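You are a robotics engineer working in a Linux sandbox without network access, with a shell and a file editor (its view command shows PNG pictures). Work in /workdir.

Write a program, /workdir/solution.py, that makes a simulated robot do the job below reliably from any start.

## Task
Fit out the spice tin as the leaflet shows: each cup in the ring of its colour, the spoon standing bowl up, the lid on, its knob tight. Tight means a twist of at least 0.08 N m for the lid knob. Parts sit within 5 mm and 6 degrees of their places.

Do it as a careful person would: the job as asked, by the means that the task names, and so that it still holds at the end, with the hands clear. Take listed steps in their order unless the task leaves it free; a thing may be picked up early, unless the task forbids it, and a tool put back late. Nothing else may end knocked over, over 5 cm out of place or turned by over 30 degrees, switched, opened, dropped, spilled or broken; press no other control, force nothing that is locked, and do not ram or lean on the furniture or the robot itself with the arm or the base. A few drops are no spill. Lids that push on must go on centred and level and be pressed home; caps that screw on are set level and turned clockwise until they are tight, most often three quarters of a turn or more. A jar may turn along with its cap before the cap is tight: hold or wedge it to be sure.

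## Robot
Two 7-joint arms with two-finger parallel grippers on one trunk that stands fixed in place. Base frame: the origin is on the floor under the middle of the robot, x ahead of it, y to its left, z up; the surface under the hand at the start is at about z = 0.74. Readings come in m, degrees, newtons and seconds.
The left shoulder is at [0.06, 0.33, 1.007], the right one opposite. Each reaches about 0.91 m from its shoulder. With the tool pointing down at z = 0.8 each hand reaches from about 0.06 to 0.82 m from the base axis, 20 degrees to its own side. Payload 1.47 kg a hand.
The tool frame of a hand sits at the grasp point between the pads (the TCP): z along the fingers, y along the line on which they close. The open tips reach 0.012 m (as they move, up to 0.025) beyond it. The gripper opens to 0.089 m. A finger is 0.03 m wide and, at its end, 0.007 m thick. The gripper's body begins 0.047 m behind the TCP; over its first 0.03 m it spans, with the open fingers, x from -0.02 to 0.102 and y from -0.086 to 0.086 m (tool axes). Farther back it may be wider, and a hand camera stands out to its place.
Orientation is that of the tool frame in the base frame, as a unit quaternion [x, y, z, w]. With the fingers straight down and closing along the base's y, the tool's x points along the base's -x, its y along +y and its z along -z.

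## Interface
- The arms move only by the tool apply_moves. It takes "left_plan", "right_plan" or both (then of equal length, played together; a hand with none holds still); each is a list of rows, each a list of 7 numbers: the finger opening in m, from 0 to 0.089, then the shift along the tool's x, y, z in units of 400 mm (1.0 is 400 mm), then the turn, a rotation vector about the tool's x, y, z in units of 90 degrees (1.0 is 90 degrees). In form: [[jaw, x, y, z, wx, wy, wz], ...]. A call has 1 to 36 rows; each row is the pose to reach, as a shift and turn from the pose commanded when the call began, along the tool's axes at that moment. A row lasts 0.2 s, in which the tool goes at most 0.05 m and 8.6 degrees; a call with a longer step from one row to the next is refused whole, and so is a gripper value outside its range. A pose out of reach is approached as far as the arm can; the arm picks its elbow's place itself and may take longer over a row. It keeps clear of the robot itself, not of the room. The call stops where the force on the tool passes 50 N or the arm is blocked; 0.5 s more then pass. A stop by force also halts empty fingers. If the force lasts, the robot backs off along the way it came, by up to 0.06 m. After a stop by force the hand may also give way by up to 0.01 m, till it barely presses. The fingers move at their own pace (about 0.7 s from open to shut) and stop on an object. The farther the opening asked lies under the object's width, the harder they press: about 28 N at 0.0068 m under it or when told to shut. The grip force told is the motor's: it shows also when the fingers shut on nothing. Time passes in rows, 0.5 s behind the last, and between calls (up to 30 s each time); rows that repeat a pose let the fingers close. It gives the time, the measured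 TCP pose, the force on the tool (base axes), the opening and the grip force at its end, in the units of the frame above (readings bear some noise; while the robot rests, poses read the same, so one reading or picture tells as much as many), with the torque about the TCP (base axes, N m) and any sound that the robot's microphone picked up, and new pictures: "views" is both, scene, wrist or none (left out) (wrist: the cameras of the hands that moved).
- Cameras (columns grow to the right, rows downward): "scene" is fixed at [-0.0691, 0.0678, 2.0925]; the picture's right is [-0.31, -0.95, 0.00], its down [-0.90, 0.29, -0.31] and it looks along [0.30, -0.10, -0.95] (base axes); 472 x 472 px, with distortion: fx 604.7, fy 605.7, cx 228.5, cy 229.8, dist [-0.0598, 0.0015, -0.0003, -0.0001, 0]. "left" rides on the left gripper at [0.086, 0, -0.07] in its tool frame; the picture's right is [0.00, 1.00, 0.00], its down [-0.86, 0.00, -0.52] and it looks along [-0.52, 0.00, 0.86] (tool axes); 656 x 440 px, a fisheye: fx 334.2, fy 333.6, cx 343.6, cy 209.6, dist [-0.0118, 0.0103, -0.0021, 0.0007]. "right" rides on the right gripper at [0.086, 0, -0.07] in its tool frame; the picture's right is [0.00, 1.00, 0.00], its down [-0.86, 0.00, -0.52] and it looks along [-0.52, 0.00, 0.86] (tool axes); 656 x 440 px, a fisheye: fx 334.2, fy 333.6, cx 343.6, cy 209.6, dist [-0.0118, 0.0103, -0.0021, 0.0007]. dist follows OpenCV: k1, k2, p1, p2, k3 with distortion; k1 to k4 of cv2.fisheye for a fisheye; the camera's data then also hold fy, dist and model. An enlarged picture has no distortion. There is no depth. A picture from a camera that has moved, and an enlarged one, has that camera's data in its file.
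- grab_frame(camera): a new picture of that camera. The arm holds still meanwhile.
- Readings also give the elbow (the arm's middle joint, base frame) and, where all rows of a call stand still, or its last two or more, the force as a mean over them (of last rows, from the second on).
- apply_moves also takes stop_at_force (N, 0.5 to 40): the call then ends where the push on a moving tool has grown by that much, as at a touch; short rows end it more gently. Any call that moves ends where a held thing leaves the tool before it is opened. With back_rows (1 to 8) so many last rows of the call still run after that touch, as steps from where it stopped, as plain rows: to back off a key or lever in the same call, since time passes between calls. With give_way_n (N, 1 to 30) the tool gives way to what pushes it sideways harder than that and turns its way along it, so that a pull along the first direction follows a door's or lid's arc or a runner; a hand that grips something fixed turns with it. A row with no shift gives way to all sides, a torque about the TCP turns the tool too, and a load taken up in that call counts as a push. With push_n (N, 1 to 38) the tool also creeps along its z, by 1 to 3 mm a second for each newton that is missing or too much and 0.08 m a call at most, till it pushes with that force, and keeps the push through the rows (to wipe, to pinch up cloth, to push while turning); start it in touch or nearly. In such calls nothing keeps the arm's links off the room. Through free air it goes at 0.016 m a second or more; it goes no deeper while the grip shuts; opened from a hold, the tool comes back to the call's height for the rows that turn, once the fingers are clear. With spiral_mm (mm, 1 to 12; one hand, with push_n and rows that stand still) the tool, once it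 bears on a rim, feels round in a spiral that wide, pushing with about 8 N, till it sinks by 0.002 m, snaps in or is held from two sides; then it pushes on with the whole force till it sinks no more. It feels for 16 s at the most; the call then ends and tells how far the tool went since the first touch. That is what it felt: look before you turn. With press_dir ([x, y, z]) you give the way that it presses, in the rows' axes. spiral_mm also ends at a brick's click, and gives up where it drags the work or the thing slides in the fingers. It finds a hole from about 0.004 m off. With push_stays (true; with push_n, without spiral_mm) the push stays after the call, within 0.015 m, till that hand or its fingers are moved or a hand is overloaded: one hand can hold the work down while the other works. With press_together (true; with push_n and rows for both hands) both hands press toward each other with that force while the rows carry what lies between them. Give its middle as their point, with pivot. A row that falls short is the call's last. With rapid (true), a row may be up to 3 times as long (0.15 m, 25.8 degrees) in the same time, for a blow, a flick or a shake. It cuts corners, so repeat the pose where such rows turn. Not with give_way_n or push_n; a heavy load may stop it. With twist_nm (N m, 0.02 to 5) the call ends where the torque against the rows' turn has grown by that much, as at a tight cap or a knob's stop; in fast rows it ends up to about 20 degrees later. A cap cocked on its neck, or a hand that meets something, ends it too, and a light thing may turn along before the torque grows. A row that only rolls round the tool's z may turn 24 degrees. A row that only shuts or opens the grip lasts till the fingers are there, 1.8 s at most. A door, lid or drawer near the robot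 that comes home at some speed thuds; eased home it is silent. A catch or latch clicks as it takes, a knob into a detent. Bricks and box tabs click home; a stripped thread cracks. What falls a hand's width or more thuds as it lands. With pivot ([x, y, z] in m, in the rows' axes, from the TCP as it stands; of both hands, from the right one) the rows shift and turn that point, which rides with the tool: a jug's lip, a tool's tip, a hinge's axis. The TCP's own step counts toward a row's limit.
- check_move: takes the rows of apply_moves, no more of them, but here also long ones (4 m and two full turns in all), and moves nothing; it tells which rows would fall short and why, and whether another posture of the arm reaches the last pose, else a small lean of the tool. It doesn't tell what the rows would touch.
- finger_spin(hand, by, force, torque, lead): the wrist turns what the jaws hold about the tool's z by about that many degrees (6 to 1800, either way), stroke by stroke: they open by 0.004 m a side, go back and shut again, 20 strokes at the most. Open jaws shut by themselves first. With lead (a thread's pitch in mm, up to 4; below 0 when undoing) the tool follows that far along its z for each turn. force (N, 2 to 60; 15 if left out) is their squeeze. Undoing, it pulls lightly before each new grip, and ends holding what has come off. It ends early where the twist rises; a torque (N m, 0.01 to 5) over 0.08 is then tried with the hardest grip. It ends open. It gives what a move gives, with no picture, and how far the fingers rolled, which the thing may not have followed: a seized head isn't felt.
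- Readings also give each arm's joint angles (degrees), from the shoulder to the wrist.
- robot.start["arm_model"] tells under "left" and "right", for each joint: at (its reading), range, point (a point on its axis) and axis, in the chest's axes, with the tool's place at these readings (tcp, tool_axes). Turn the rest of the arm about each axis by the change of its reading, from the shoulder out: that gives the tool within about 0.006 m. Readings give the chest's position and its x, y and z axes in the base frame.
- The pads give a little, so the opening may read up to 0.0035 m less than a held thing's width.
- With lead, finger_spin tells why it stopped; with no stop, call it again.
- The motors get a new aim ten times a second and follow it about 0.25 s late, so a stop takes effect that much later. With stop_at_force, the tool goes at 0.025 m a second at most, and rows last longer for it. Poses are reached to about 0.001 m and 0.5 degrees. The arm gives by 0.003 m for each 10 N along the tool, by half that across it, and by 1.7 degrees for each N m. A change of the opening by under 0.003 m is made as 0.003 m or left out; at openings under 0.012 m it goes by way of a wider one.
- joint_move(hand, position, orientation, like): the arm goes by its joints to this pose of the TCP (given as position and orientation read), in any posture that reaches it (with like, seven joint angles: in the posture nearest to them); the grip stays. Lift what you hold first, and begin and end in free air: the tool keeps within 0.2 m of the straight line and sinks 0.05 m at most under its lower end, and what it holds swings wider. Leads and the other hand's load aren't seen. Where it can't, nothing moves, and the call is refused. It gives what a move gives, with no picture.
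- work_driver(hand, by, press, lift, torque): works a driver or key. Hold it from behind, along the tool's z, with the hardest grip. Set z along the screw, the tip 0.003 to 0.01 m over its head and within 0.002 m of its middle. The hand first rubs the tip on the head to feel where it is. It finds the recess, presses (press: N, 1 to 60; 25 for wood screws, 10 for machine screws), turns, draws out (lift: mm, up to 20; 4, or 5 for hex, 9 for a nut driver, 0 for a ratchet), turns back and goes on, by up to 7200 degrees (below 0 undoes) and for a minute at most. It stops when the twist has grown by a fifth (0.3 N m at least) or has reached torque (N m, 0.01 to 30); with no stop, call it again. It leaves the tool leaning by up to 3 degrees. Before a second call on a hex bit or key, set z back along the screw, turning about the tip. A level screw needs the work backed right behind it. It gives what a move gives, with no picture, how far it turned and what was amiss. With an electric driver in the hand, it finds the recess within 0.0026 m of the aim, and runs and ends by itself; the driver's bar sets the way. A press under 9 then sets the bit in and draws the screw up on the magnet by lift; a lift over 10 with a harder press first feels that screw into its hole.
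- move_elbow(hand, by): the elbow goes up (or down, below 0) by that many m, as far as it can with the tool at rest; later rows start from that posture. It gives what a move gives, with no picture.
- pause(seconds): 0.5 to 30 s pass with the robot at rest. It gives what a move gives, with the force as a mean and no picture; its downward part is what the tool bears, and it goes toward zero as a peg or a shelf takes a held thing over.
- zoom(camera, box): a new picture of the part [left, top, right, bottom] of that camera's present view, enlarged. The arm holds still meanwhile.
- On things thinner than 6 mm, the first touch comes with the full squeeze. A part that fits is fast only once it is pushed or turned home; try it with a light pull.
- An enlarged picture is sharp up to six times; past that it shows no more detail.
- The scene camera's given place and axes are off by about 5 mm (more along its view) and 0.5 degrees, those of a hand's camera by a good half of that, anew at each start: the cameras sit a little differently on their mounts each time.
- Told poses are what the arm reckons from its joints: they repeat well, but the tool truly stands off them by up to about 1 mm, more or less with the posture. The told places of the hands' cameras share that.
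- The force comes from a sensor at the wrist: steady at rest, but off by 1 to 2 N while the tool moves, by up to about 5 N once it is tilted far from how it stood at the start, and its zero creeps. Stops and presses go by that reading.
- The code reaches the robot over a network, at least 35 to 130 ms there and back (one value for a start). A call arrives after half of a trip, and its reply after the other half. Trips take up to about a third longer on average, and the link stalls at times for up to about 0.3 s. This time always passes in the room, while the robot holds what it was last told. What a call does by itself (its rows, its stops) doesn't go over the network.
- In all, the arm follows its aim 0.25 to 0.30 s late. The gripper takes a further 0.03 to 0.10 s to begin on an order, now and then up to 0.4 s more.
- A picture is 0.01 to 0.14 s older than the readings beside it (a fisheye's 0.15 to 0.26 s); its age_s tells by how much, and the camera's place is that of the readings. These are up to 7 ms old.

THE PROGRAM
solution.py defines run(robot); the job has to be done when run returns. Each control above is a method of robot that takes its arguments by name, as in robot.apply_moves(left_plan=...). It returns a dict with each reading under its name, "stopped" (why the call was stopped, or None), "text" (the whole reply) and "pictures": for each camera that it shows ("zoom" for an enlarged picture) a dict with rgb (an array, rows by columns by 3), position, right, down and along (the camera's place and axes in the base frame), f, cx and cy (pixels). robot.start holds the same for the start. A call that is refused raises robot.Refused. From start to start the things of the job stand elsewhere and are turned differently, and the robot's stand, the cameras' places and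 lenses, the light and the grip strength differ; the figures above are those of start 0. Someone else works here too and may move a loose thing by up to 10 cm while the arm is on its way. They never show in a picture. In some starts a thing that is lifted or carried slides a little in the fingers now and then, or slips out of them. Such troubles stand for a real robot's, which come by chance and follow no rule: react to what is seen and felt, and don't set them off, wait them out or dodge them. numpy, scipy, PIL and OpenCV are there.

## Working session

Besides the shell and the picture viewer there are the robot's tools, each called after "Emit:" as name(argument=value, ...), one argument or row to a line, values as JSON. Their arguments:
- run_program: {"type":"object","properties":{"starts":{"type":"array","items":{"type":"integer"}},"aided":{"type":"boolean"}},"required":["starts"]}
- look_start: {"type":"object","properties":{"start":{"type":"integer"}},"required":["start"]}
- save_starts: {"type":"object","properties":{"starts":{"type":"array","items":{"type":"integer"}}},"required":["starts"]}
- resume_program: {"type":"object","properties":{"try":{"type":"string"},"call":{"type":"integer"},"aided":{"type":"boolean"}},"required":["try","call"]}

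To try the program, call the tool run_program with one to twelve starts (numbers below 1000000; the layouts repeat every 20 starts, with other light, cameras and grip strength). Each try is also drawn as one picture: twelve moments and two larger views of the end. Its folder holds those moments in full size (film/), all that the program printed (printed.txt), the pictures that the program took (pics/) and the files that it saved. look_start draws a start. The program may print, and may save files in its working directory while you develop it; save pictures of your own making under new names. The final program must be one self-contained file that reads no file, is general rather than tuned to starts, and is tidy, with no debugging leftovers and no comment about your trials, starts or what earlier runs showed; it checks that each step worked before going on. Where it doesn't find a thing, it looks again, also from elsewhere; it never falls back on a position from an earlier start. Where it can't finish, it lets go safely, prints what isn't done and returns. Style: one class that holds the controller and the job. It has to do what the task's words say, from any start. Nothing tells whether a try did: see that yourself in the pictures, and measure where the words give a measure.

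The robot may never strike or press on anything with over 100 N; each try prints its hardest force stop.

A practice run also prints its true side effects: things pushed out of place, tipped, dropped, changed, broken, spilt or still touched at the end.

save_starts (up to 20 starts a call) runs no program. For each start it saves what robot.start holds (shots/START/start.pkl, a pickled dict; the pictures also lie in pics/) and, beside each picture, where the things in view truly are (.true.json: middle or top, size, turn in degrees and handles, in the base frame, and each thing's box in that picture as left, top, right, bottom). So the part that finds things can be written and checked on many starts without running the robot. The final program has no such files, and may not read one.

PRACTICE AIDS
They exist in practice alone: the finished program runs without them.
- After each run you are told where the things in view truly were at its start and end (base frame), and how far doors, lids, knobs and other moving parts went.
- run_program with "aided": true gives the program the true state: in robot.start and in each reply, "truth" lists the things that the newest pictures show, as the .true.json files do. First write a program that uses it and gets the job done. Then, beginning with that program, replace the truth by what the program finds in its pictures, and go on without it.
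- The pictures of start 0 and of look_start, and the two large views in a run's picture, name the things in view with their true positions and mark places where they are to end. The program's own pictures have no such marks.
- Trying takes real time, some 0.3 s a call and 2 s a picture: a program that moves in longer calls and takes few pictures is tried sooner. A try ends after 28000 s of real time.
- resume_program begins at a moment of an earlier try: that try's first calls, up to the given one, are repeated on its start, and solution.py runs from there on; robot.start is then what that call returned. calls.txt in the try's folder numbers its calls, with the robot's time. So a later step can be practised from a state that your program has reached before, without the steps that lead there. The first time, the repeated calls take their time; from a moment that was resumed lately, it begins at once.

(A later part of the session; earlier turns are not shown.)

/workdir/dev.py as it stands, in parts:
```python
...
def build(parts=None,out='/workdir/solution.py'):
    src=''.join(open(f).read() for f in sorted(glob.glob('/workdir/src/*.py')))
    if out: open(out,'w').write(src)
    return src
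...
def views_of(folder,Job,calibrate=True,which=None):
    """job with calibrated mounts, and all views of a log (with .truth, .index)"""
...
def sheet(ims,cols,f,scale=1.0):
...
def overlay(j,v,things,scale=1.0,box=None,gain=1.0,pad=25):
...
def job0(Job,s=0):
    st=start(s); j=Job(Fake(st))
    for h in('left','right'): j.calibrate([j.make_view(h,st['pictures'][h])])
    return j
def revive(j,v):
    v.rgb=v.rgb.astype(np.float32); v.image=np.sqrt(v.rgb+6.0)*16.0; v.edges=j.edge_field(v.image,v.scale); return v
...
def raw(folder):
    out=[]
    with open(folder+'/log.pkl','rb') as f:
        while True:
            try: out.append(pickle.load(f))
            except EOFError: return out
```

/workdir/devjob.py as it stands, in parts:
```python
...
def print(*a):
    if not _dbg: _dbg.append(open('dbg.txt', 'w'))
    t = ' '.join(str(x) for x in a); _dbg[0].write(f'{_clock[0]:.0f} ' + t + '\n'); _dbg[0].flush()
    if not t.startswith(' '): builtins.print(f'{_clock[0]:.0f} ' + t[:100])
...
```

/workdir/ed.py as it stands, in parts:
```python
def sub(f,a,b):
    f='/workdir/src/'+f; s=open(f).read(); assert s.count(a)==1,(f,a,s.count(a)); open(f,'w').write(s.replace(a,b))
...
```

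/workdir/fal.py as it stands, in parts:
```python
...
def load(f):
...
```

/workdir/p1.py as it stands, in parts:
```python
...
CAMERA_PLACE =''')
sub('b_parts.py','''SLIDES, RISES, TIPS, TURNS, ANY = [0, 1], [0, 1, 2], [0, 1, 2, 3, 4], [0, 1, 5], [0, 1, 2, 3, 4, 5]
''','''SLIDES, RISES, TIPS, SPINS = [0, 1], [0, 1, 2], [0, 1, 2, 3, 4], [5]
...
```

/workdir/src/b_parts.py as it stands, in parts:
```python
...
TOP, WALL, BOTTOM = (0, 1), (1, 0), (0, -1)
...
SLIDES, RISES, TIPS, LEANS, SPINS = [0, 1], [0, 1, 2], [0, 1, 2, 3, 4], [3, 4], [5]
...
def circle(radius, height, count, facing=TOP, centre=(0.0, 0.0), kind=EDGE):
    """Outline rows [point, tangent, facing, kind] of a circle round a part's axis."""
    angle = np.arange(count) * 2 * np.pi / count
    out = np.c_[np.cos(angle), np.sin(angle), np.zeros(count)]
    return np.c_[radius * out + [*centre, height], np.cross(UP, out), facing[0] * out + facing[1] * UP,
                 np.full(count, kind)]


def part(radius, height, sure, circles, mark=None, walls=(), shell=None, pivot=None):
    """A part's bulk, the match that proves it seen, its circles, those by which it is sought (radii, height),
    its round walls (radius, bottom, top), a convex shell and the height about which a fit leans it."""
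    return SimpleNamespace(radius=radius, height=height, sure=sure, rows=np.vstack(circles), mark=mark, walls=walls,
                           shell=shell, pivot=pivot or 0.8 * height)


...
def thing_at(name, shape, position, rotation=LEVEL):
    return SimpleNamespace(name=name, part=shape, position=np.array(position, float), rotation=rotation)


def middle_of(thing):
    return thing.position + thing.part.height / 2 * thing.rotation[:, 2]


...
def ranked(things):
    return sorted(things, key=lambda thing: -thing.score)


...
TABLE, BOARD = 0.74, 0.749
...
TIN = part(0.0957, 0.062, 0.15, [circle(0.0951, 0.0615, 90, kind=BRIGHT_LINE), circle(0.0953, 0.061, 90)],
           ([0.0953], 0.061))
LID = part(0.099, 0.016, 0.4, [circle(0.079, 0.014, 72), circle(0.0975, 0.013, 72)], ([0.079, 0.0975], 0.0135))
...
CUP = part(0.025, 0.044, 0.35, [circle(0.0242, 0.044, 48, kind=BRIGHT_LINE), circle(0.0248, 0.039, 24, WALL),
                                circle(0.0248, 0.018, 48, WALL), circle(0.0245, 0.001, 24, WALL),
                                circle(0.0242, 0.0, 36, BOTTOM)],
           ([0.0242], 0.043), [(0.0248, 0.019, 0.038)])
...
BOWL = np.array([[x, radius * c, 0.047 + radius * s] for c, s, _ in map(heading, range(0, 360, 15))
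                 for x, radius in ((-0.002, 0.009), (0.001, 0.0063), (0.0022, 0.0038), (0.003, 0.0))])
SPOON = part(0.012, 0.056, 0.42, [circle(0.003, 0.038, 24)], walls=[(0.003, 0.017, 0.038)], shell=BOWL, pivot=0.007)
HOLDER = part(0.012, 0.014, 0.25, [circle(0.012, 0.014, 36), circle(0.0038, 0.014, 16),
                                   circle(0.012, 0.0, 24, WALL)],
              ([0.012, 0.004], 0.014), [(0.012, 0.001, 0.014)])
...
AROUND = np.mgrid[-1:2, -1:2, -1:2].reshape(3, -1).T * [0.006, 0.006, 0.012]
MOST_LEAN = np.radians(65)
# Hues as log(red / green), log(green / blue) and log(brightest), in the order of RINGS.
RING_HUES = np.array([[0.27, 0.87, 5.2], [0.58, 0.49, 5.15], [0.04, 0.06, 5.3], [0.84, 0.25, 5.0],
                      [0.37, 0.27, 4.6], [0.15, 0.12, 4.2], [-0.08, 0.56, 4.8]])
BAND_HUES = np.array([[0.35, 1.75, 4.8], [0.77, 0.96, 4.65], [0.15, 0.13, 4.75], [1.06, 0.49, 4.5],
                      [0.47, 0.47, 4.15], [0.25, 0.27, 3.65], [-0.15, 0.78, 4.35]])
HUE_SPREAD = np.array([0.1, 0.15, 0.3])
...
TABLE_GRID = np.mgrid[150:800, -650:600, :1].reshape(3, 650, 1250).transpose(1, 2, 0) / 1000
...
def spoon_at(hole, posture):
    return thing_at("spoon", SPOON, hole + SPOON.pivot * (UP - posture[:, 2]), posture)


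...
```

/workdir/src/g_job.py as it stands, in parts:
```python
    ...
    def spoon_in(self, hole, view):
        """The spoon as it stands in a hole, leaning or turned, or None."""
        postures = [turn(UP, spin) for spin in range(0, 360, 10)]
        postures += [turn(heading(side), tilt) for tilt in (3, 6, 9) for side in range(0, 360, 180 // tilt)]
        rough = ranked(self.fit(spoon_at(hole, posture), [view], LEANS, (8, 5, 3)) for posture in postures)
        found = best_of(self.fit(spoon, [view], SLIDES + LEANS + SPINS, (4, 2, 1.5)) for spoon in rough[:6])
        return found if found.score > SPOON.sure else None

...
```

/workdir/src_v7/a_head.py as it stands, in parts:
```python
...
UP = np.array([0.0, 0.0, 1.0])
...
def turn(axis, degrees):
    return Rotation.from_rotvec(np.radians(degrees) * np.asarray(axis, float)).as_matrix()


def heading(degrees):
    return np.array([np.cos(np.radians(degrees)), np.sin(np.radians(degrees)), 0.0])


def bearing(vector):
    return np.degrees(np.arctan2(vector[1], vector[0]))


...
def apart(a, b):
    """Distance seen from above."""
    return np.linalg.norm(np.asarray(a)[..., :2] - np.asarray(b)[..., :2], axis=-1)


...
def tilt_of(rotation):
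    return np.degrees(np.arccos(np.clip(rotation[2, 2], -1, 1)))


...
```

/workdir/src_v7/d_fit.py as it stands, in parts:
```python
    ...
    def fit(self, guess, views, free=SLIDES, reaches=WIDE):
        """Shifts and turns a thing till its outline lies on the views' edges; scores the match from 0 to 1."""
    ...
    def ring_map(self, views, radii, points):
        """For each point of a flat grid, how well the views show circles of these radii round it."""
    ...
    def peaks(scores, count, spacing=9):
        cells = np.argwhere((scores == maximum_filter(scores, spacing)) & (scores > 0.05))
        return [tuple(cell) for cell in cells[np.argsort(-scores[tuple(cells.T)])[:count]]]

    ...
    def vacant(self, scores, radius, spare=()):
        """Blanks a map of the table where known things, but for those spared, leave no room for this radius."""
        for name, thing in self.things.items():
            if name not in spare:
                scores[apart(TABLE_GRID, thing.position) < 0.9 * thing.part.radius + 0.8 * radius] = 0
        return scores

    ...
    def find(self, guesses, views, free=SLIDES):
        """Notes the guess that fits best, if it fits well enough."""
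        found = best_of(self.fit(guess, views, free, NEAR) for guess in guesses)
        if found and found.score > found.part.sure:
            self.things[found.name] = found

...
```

```bash
cd /workdir && cat > t55.py <<'EOF'
from dev import *
exec(build(out=None))
ims=[]
for run in sorted(glob.glob('runs/051_*')):
    L=raw(run)
    first=[i for i,(n,k,o) in enumerate(L) if n=='grab_frame'][:10]
    last=[i for i,(n,k,o) in enumerate(L) if n in('zoom','grab_frame')][-16:]
    j,views=views_of(run,SpiceTinJob,which=lambda i:i in last or i in first)
    V=[v for v in views if v.index in last]; T={}
    for v in views: T.update(v.truth)
    for v in V: v.rgb=v.rgb.astype('u1'); v.image=v.edges=None
    pickle.dump((V,T,j.mount),open(f'fallen/spoon_{run[-3:]}.pk','wb'))
    if run[-3:] in('440','443','444','445'): ims+=[cv2.resize(v.rgb*1.2,(400,400)) for v in V if not v.fisheye]
    print(T['spice spoon'])
sheet(ims,4,'v.png',0.85)
EOF
python3 t55.py
```

```text
{'name': 'spice spoon', 'centre': [0.381, -0.162, 0.777], 'size': [0.018, 0.006, 0.056], 'yaw': -90.0, 'tilt': 0, 'foot_top_z': [0.749, 0.805]}
{'name': 'spice spoon', 'centre': [0.478, -0.265, 0.777], 'size': [0.018, 0.006, 0.056], 'yaw': -91.0, 'tilt': 0, 'foot_top_z': [0.749, 0.805]}
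{'name': 'spice spoon', 'centre': [0.479, -0.27, 0.777], 'size': [0.018, 0.006, 0.056], 'yaw': -91.0, 'tilt': 0, 'foot_top_z': [0.749, 0.805]}
{'name': 'spice spoon', 'centre': [0.378, -0.201, 0.754], 'size': [0.018, 0.006, 0.056], 'yaw': -15.0, 'tilt': 84, 'foot_top_z': [0.744, 0.765]}
{'name': 'spice spoon', 'centre': [0.419, -0.118, 0.752], 'size': [0.018, 0.006, 0.056], 'yaw': 82.0, 'tilt': 90, 'foot_top_z': [0.749, 0.755]}
{'name': 'spice spoon', 'centre': [0.41, -0.268, 0.752], 'size': [0.018, 0.006, 0.056], 'yaw': -89.0, 'tilt': 90, 'foot_top_z': [0.749, 0.755]}
```

View /workdir/v.png

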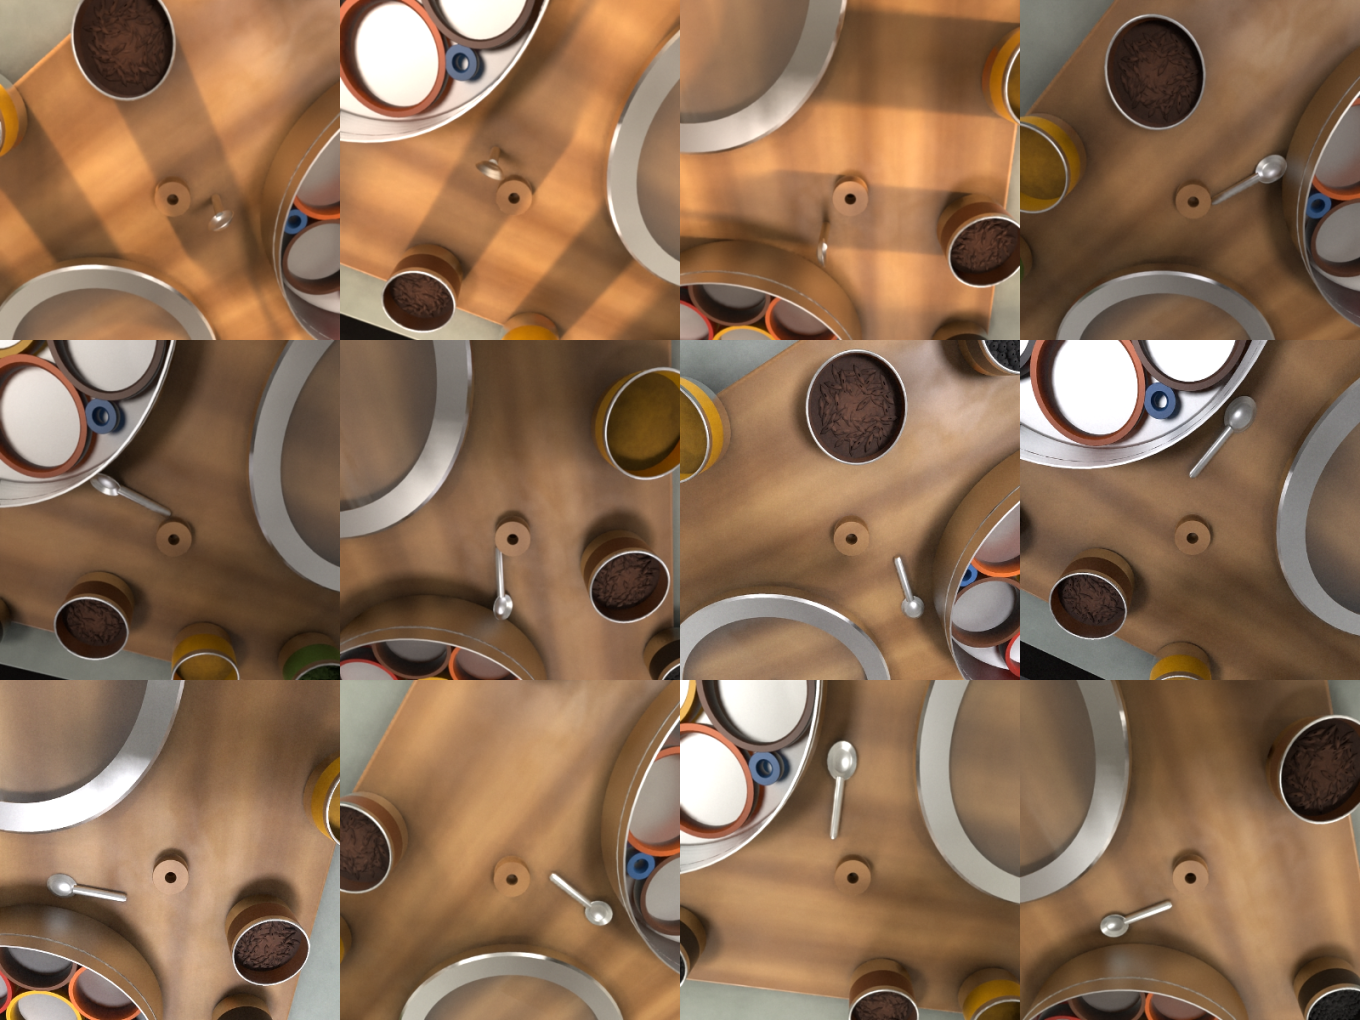

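```bash
cd /workdir; sed -n 60,145p src/c_vision.py | grep -n "def snap_to_edges" -A28; cat > t56.py <<'EOF'
from dev import *
exec(build(out=None))
j=job0(SpiceTinJob)
for f in sorted(glob.glob('fallen/spoon_*.pk')):
    V,T,j.mount=pickle.load(open(f,'rb')); V=[revive(j,v) for v in V if not v.fisheye][-3:]
    j.things={'tin':thing_at('tin',TIN,[*T['spice tin']['centre'][:2],BOARD]),'lid':thing_at('lid',LID,[*T['spice tin lid']['centre'][:2],BOARD])}
    j.things['holder']=thing_at('holder',HOLDER,j.things['tin'].position+[-.095,-.125,0])
    for n,t in T.items():
        if n.endswith(' cup'): j.things[n]=thing_at(n,CUP,[*t['centre'][:2],BOARD])
    c=np.array(T['spice spoon']['centre']); print(f,c,T['spice spoon']['tilt'])
    for h in (.004,.009,.047):
        S=j.vacant(j.ring_map(V,[.0085],TABLE_GRID+(BOARD+h)*UP),0.012)
        print('  ',h,[(round(float(S[p]),2),round(float(apart(TABLE_GRID[p],c))*1000)) for p in j.peaks(S,6)])
EOF
python3 t56.py
```

```text
31:    def snap_to_edges(self, view, pixels, normals, reach, kinds):
32-        """Moves each pixel along its normal onto the best edge within reach; gives it a weight."""
33-        steps = np.arange(-reach - 3, reach + 3.01, 0.5) * view.scale
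34-        line = pixels[:, None] + steps[:, None] * normals[:, None]
35-        across = normals[:, None, ::-1] * [1, -1] * view.scale
36-        profile = sum(self.sample(view.image, line + k * across) for k in (-1, 0, 1)) / 3
37-        slope = 2 * gaussian_filter1d(profile, 1.6, axis=1, order=1)
38-        bend = 7 * gaussian_filter1d(profile.mean(2), 2.0, axis=1, order=2)
39-        strength = np.choose(np.reshape(kinds, (-1, 1)), [np.linalg.norm(slope, axis=2), -bend, slope.sum(2) / 1.7])
40-        merit = strength.clip(0) * (strength == maximum_filter(strength, (1, 3)))
41-        merit *= np.exp(-0.5 * (steps / view.scale / reach) ** 2) * (abs(steps) <= reach * view.scale)
42-        rows, best = np.arange(len(pixels)), merit.argmax(1).clip(1, len(steps) - 2)
43-        before, peak, after = (strength[rows, best + k] for k in (-1, 0, 1))
44-        shift = steps[best] + 0.25 * view.scale * (before - after) / np.minimum(before - 2 * peak + after, -1e-6)
45-        weight = np.minimum(peak / 8.0, 1.0) * (merit[rows, best] > 0)
46-        return pixels + (shift * (weight > 0))[:, None] * normals, weight
47-
48-    def calibrate(self, views):
49-        """Finds how a hand's camera sits on its mount from the outline of the open fingers."""
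50-        rows = [np.r_[(np.add(a, np.subtract(b, a) * t) / 1000 + [0, views[0].gap / 2, tip_reach(OPEN)]) * mirror,
51-                      np.subtract(b, a) * mirror / 1000, out * mirror]
52-                for mirror in np.array([[1, 1, 1], [1, -1, 1]]) for a, b, out, count in FINGER_EDGES
53-                for t in np.linspace(0, 1, count)]
54-        points, tangents, outward = np.split(np.array(rows), 3, axis=1)
55-
56-        def camera(x):
57-            return CAMERA_PLACE + x[3:], Rotation.from_rotvec(x[:3]).as_matrix() @ CAMERA_AXES
58-
59-        def outline(x):
fallen/spoon_440.pk [ 0.38 -0.16  0.78] 0
   0.004 [(0.29, 120), (0.29, 162), (0.27, 123), (0.26, 167), (0.23, 171), (0.23, 146)]
   0.009 [(0.28, 163), (0.27, 113), (0.26, 128), (0.24, 129), (0.24, 120), (0.24, 163)]
   0.047 [(0.32, 151), (0.29, 102), (0.27, 115), (0.26, 96), (0.26, 159), (0.25, 140)]
fallen/spoon_441.pk [ 0.48 -0.27  0.78] 0
   0.004 [(0.28, 156), (0.22, 144), (0.22, 187), (0.2, 152), (0.19, 153), (0.19, 116)]
   0.009 [(0.28, 151), (0.23, 141), (0.22, 154), (0.22, 151), (0.22, 167), (0.21, 133)]
   0.047 [(0.28, 149), (0.28, 107), (0.27, 130), (0.26, 139), (0.23, 138), (0.23, 104)]
fallen/spoon_442.pk [ 0.48 -0.27  0.78] 0
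   0.004 [(0.29, 156), (0.28, 161), (0.23, 143), (0.22, 136), (0.22, 184), (0.22, 35)]
   0.009 [(0.28, 151), (0.27, 154), (0.24, 128), (0.23, 157), (0.23, 157), (0.22, 141)]
   0.047 [(0.33, 130), (0.29, 113), (0.29, 133), (0.27, 132), (0.23, 135), (0.23, 141)]
fallen/spoon_443.pk [ 0.38 -0.2   0.75] 84
   0.004 [(0.44, 17), (0.28, 162), (0.26, 176), (0.24, 172), (0.24, 106), (0.24, 156)]
   0.009 [(0.43, 16), (0.28, 158), (0.27, 166), (0.27, 115), (0.24, 169), (0.24, 160)]
   0.047 [(0.29, 133), (0.28, 102), (0.27, 159), (0.26, 114), (0.25, 141), (0.24, 105)]
fallen/spoon_444.pk [ 0.42 -0.12  0.75] 90
   0.004 [(0.44, 18), (0.25, 93), (0.24, 204), (0.23, 174), (0.22, 213), (0.22, 197)]
   0.009 [(0.29, 14), (0.28, 192), (0.26, 90), (0.25, 146), (0.24, 172), (0.23, 134)]
   0.047 [(0.32, 114), (0.31, 167), (0.28, 180), (0.28, 63), (0.27, 57), (0.24, 141)]
fallen/spoon_445.pk [ 0.41 -0.27  0.75] 90
   0.004 [(0.61, 19), (0.29, 187), (0.29, 180), (0.27, 191), (0.25, 36), (0.24, 185)]
   0.009 [(0.6, 18), (0.3, 182), (0.25, 187), (0.24, 179), (0.24, 35), (0.23, 196)]
   0.047 [(0.28, 170), (0.28, 163), (0.27, 128), (0.24, 21), (0.24, 136), (0.24, 170)]
```

```bash
cd /workdir && cat > t56.py <<'EOF'
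from dev import *
exec(build(out=None))
j=job0(SpiceTinJob); ims=[]
for f in sorted(glob.glob('fallen/spoon_*.pk'))[:3]:
    V,T,j.mount=pickle.load(open(f,'rb')); V=[revive(j,v) for v in V if not v.fisheye][-3:]
    j.things={'tin':thing_at('tin',TIN,[*T['spice tin']['centre'][:2],BOARD]),'lid':thing_at('lid',LID,[*T['spice tin lid']['centre'][:2],BOARD])}
    j.things['holder']=thing_at('holder',HOLDER,j.things['tin'].position+[-.095,-.125,0])
    for n,t in T.items():
        if n.endswith(' cup'): j.things[n]=thing_at(n,CUP,[*t['centre'][:2],BOARD])
    c=np.array(T['spice spoon']['centre']); print(f,c,T['spice spoon']['tilt'])
    for h,rr in ((.047,[.0085]),(.047,[.003]),(.047,[.003,.006,.009]),(.03,[.003]),(.02,[.003]),(.003,[.003])):
        S=j.vacant(j.ring_map(V,rr,TABLE_GRID+(BOARD+h)*UP),0.012); S[apart(TABLE_GRID,j.things['holder'].position)>.08]=0
        print('  ',h,rr,[(round(float(S[p]),2),round(float(apart(TABLE_GRID[p],c))*1000)) for p in j.peaks(S,6)])
    t0=time.time()
    for d in ([0,0],[.002,0],[0,.003],[.004,.004]):
        s=j.fit(thing_at('spoon',SPOON,[c[0]+d[0],c[1]+d[1],BOARD]),V,SLIDES+SPINS,(8,5,3,2)); print('     ',d,round(s.score,2),(s.position-c)[:2]*1e3,round(bearing(s.rotation[:,0])))
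    print((time.time()-t0)/4)
    ims+=[overlay(j,v,[s],2,330,1.2) for v in V]
sheet(ims,3,'v.png')
EOF
python3 t56.py
```

```text
fallen/spoon_440.pk [ 0.38 -0.16  0.78] 0
   0.047 [0.0085] [(0.22, 4), (0.21, 96), (0.18, 38), (0.16, 25), (0.14, 61), (0.14, 56)]
   0.047 [0.003] [(0.31, 5), (0.16, 16), (0.16, 86), (0.13, 25), (0.12, 10), (0.11, 77)]
   0.047 [0.003, 0.006, 0.009] [(0.2, 3), (0.15, 96), (0.14, 37), (0.12, 87), (0.11, 25), (0.11, 63)]
   0.03 [0.003] [(0.18, 8), (0.13, 88), (0.12, 4), (0.11, 7), (0.11, 73), (0.09, 77)]
   0.02 [0.003] [(0.28, 6), (0.2, 9), (0.17, 8), (0.13, 11), (0.13, 89), (0.11, 13)]
   0.003 [0.003] [(0.23, 5), (0.18, 14), (0.15, 83), (0.15, 22), (0.13, 14), (0.12, 88)]
      [0, 0] 0.33 [-0.33 -0.64] -5
      [0.002, 0] 0.33 [-0.33 -0.63] -5
      [0, 0.003] 0.29 [-0.07 -0.01] -9
      [0.004, 0.004] 0.11 [3.22 5.18] 9
0.02250206470489502
fallen/spoon_441.pk [ 0.48 -0.27  0.78] 0
   0.047 [0.0085] [(0.16, 6), (0.15, 38), (0.14, 60), (0.14, 83), (0.14, 55), (0.13, 29)]
   0.047 [0.003] [(0.27, 3), (0.14, 10), (0.13, 12), (0.12, 15), (0.11, 71), (0.11, 34)]
   0.047 [0.003, 0.006, 0.009] [(0.15, 3), (0.14, 38), (0.11, 83), (0.1, 61), (0.1, 32), (0.1, 54)]
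   0.03 [0.003] [(0.24, 8), (0.17, 6), (0.13, 9), (0.11, 4), (0.1, 57), (0.09, 30)]
   0.02 [0.003] [(0.28, 9), (0.17, 8), (0.13, 12), (0.12, 30), (0.11, 30), (0.1, 59)]
   0.003 [0.003] [(0.21, 15), (0.2, 7), (0.17, 17), (0.13, 31), (0.11, 60), (0.11, 18)]
      [0, 0] 0.33 [-0.67 -1.19] 1
      [0.002, 0] 0.34 [ 0.74 -1.38] 0
      [0, 0.003] 0.25 [-0.69  0.63] 2
      [0.004, 0.004] 0.14 [4.63 3.6 ] 5
0.022114098072052002
fallen/spoon_442.pk [ 0.48 -0.27  0.78] 0
   0.047 [0.0085] [(0.16, 53), (0.15, 39), (0.15, 7), (0.15, 84), (0.14, 47), (0.14, 34)]
   0.047 [0.003] [(0.3, 3), (0.12, 13), (0.11, 39), (0.1, 52), (0.1, 36), (0.1, 101)]
   0.047 [0.003, 0.006, 0.009] [(0.13, 39), (0.13, 3), (0.12, 83), (0.11, 53), (0.09, 69), (0.09, 47)]
   0.03 [0.003] [(0.2, 4), (0.14, 8), (0.14, 5), (0.13, 10), (0.09, 64), (0.08, 53)]
   0.02 [0.003] [(0.3, 7), (0.19, 9), (0.11, 35), (0.1, 38), (0.09, 21), (0.08, 57)]
   0.003 [0.003] [(0.24, 4), (0.22, 14), (0.21, 17), (0.14, 61), (0.14, 54), (0.13, 38)]
      [0, 0] 0.51 [0.27 0.63] -2
      [0.002, 0] 0.51 [0.27 0.63] -2
      [0, 0.003] 0.51 [0.27 0.63] -2
      [0.004, 0.004] 0.17 [4.85 5.44] -4
0.022863030433654785
```

View /workdir/v.png

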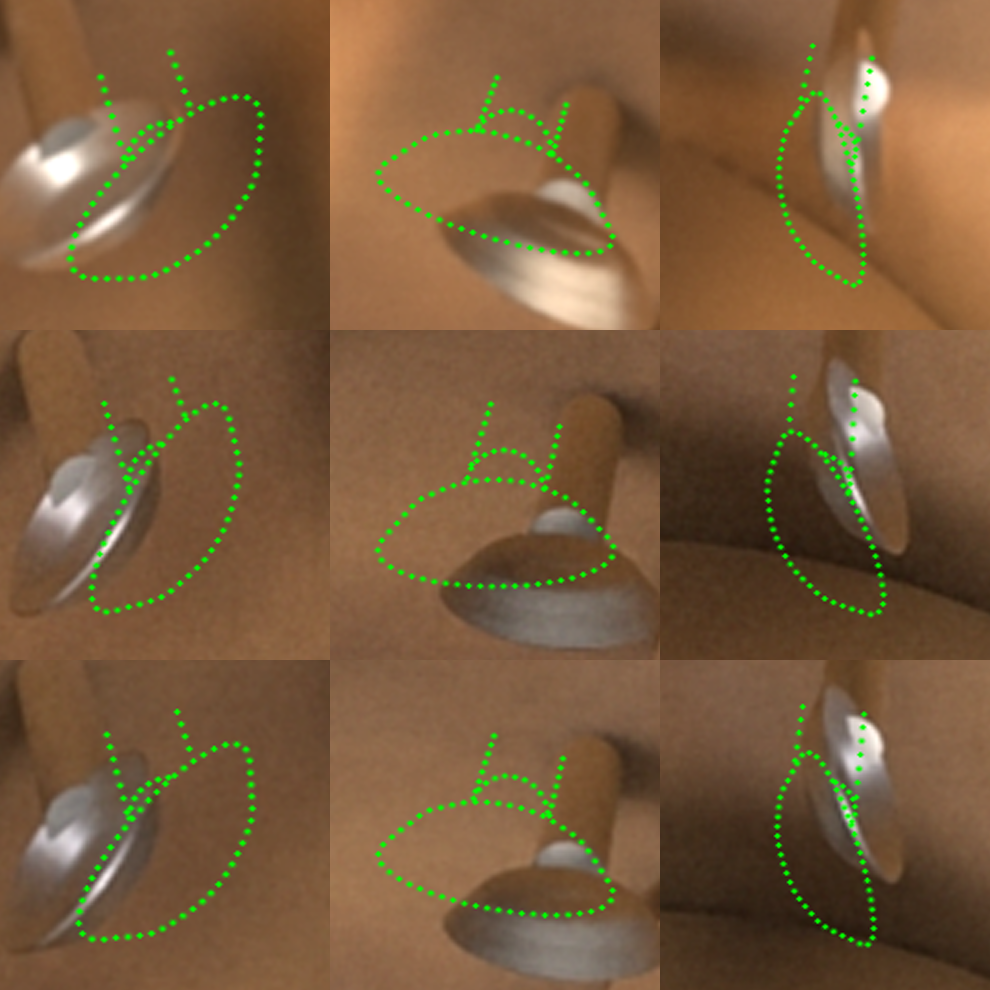

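```bash
cd /workdir && python3 - <<'EOF'
from ed import *
sub('b_parts.py','''HOLDER = part(''','''BARE_SPOON = part(0.012, 0.056, 0.27, [circle(0.003, 0.038, 24), circle(0.003, 0.0, 12, BOTTOM)],
                  walls=[(0.003, 0.001, 0.038)], shell=BOWL)
HOLDER = part(''')
sub('b_parts.py','''MOST_LEAN = np.radians(65)
''','''MOST_LEAN = np.radians(65)
# How the spoon may stand, and how it may lie: flat or on its bowl's edge.
SPUN = [turn(UP, spin) for spin in range(0, 360, 10)]
LYING = [spun @ turn([0, 1, 0], tilt) @ turn(UP, roll) for spun in SPUN
         for tilt, roll in ((90, 0), (90, 180), (84, 90), (84, 270))]
''')
sub('g_job.py','''        postures = [turn(UP, spin) for spin in range(0, 360, 10)]
        postures += [turn(heading(side), tilt) for tilt in (3, 6, 9) for side in range(0, 360, 180 // tilt)]
        rough = ranked(self.fit(spoon_at(hole, posture), [view], LEANS, (8, 5, 3)) for posture in postures)
''','''        leans = [turn(heading(side), tilt) for tilt in (3, 6, 9) for side in range(0, 360, 180 // tilt)]
        rough = ranked(self.fit(spoon_at(hole, posture), [view], LEANS, (8, 5, 3)) for posture in SPUN + leans)
''')
s=open('src/d_fit.py').read()
s+='''
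    def find_stray_spoon(self, place, views):
        """Seeks the spoon by its bowl where it stands or lies on the bare board near a place."""
        guesses = []
        for radius, bowl, foot, postures, shifts in ((0.003, 0.047, 0.0, SPUN[::2], AROUND[1::3] / 2),
                                                     (0.0085, 0.004, 0.003, LYING, [0.0])):
            scores = self.ring_map(views, [radius], TABLE_GRID + (BOARD + bowl) * UP)
            scores[apart(TABLE_GRID, place) > 0.09] = 0
            guesses += [thing_at("spoon", BARE_SPOON, TABLE_GRID[cell] + shift + (BOARD + foot) * UP
                                 - 0.047 * posture[:, 2] * [1, 1, 0], posture)
                        for cell in self.peaks(self.vacant(scores, SPOON.radius), 2)
                        for posture in postures for shift in shifts]
        rough = ranked(self.fit(guess, views, SLIDES + SPINS, (8, 5, 3)) for guess in guesses)
        self.find(rough[:6], views, SLIDES + SPINS)
'''
open('src/d_fit.py','w').write(s)
EOF
cat > t56.py <<'EOF'
from dev import *
exec(build(out=None))
j=job0(SpiceTinJob); ims=[]; BARE_SPOON.sure=0
for f in sorted(glob.glob('fallen/spoon_*.pk')):
    V,T,j.mount=pickle.load(open(f,'rb')); V=[revive(j,v) for v in V if not v.fisheye][-3:]
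    j.things={'tin':thing_at('tin',TIN,[*T['spice tin']['centre'][:2],BOARD]),'lid':thing_at('lid',LID,[*T['spice tin lid']['centre'][:2],BOARD])}
    j.things['holder']=thing_at('holder',HOLDER,j.things['tin'].position+[-.095,-.125,0])
    for n,t in T.items():
        if n.endswith(' cup'): j.things[n]=thing_at(n,CUP,[*t['centre'][:2],BOARD])
    c=np.array(T['spice spoon']['centre']); t0=time.time()
    j.find_stray_spoon(j.things['holder'].position,V); s=j.things.pop('spoon')
    print(f,T['spice spoon']['tilt'],T['spice spoon']['yaw'],'found',round(s.score,2),round(tilt_of(s.rotation)),(middle_of(s)-c)*1e3,round(bearing(s.rotation[:,0])),round(time.time()-t0))
    ims+=[overlay(j,v,[s],2,200,1.2) for v in V]
    j.things['x']=thing_at('x',part(.04,0,0,[circle(1,1,1)]),c); j.find_stray_spoon(j.things['holder'].position,V); print('   false',round(j.things['spoon'].score,2))
sheet(ims,6,'v.png')
EOF
python3 t56.py
```

```text
fallen/spoon_440.pk 0 -90.0 found 0.39 0 [-0.33 -0.58  0.  ] -5 13
   false 0.17
fallen/spoon_441.pk 0 -91.0 found 0.34 0 [ 0.77 -1.39  0.  ] 0 14
   false 0.2
fallen/spoon_442.pk 0 -91.0 found 0.51 0 [0.3  0.69 0.  ] -2 14
   false 0.18
fallen/spoon_443.pk 84 -15.0 found 0.37 90 [-0.34 -1.12 -2.  ] 77 14
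   false 0.18
fallen/spoon_444.pk 90 82.0 found 0.47 90 [-0.89  0.37  0.  ] 145 13
   false 0.22
fallen/spoon_445.pk 90 -89.0 found 0.43 90 [35.12  8.59  0.  ] -152 13
   false 0.21
```

View /workdir/v.png

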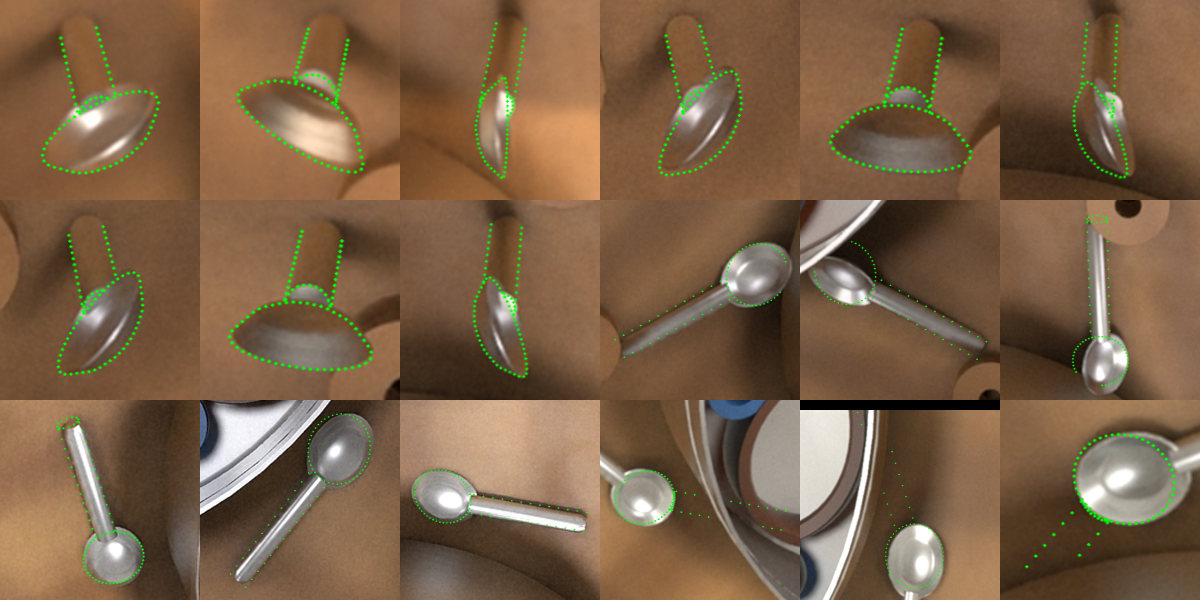

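```bash
cd /workdir && python3 - <<'EOF'
from ed import *
sub('b_parts.py','''BARE_SPOON = part(0.012, 0.056, 0.27, [circle(0.003, 0.038, 24), circle(0.003, 0.0, 12, BOTTOM)],
                  walls=[(0.003, 0.001, 0.038)], shell=BOWL)''','''BARE_SPOON = part(0.012, 0.056, 0.27, [circle(0.003, 0.0, 12, BOTTOM)], shell=BOWL,
                  walls=[(0.003, 0.001, 0.038), (0.0026, 0.002, 0.038), (0.0022, 0.003, 0.038)])''')
sub('d_fit.py','''        rough = ranked(self.fit(guess, views, SLIDES + SPINS, (8, 5, 3)) for guess in guesses)
        self.find(rough[:6], views, SLIDES + SPINS)
''','''        rough = ranked(self.fit(guess, views, SLIDES + SPINS, (8, 5, 3)) for guess in guesses)
        self.find(rough[:12], views, SLIDES + SPINS)
''')
EOF
python3 t56.py
```

```text
fallen/spoon_440.pk 0 -90.0 found 0.37 0 [-0.3  -0.61  0.  ] -5 20
   false 0.21
fallen/spoon_441.pk 0 -91.0 found 0.35 0 [-0.76 -1.2   0.  ] -1 19
   false 0.23
fallen/spoon_442.pk 0 -91.0 found 0.46 0 [0.26 0.58 0.  ] -3 18
   false 0.24
fallen/spoon_443.pk 84 -15.0 found 0.43 90 [-0.15 -1.07 -2.  ] 78 17
   false 0.25
fallen/spoon_444.pk 90 82.0 found 0.46 90 [0.08 0.28 0.  ] 143 17
   false 0.28
fallen/spoon_445.pk 90 -89.0 found 0.48 90 [-0.77 -1.03  0.  ] 2 18
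   false 0.22
```

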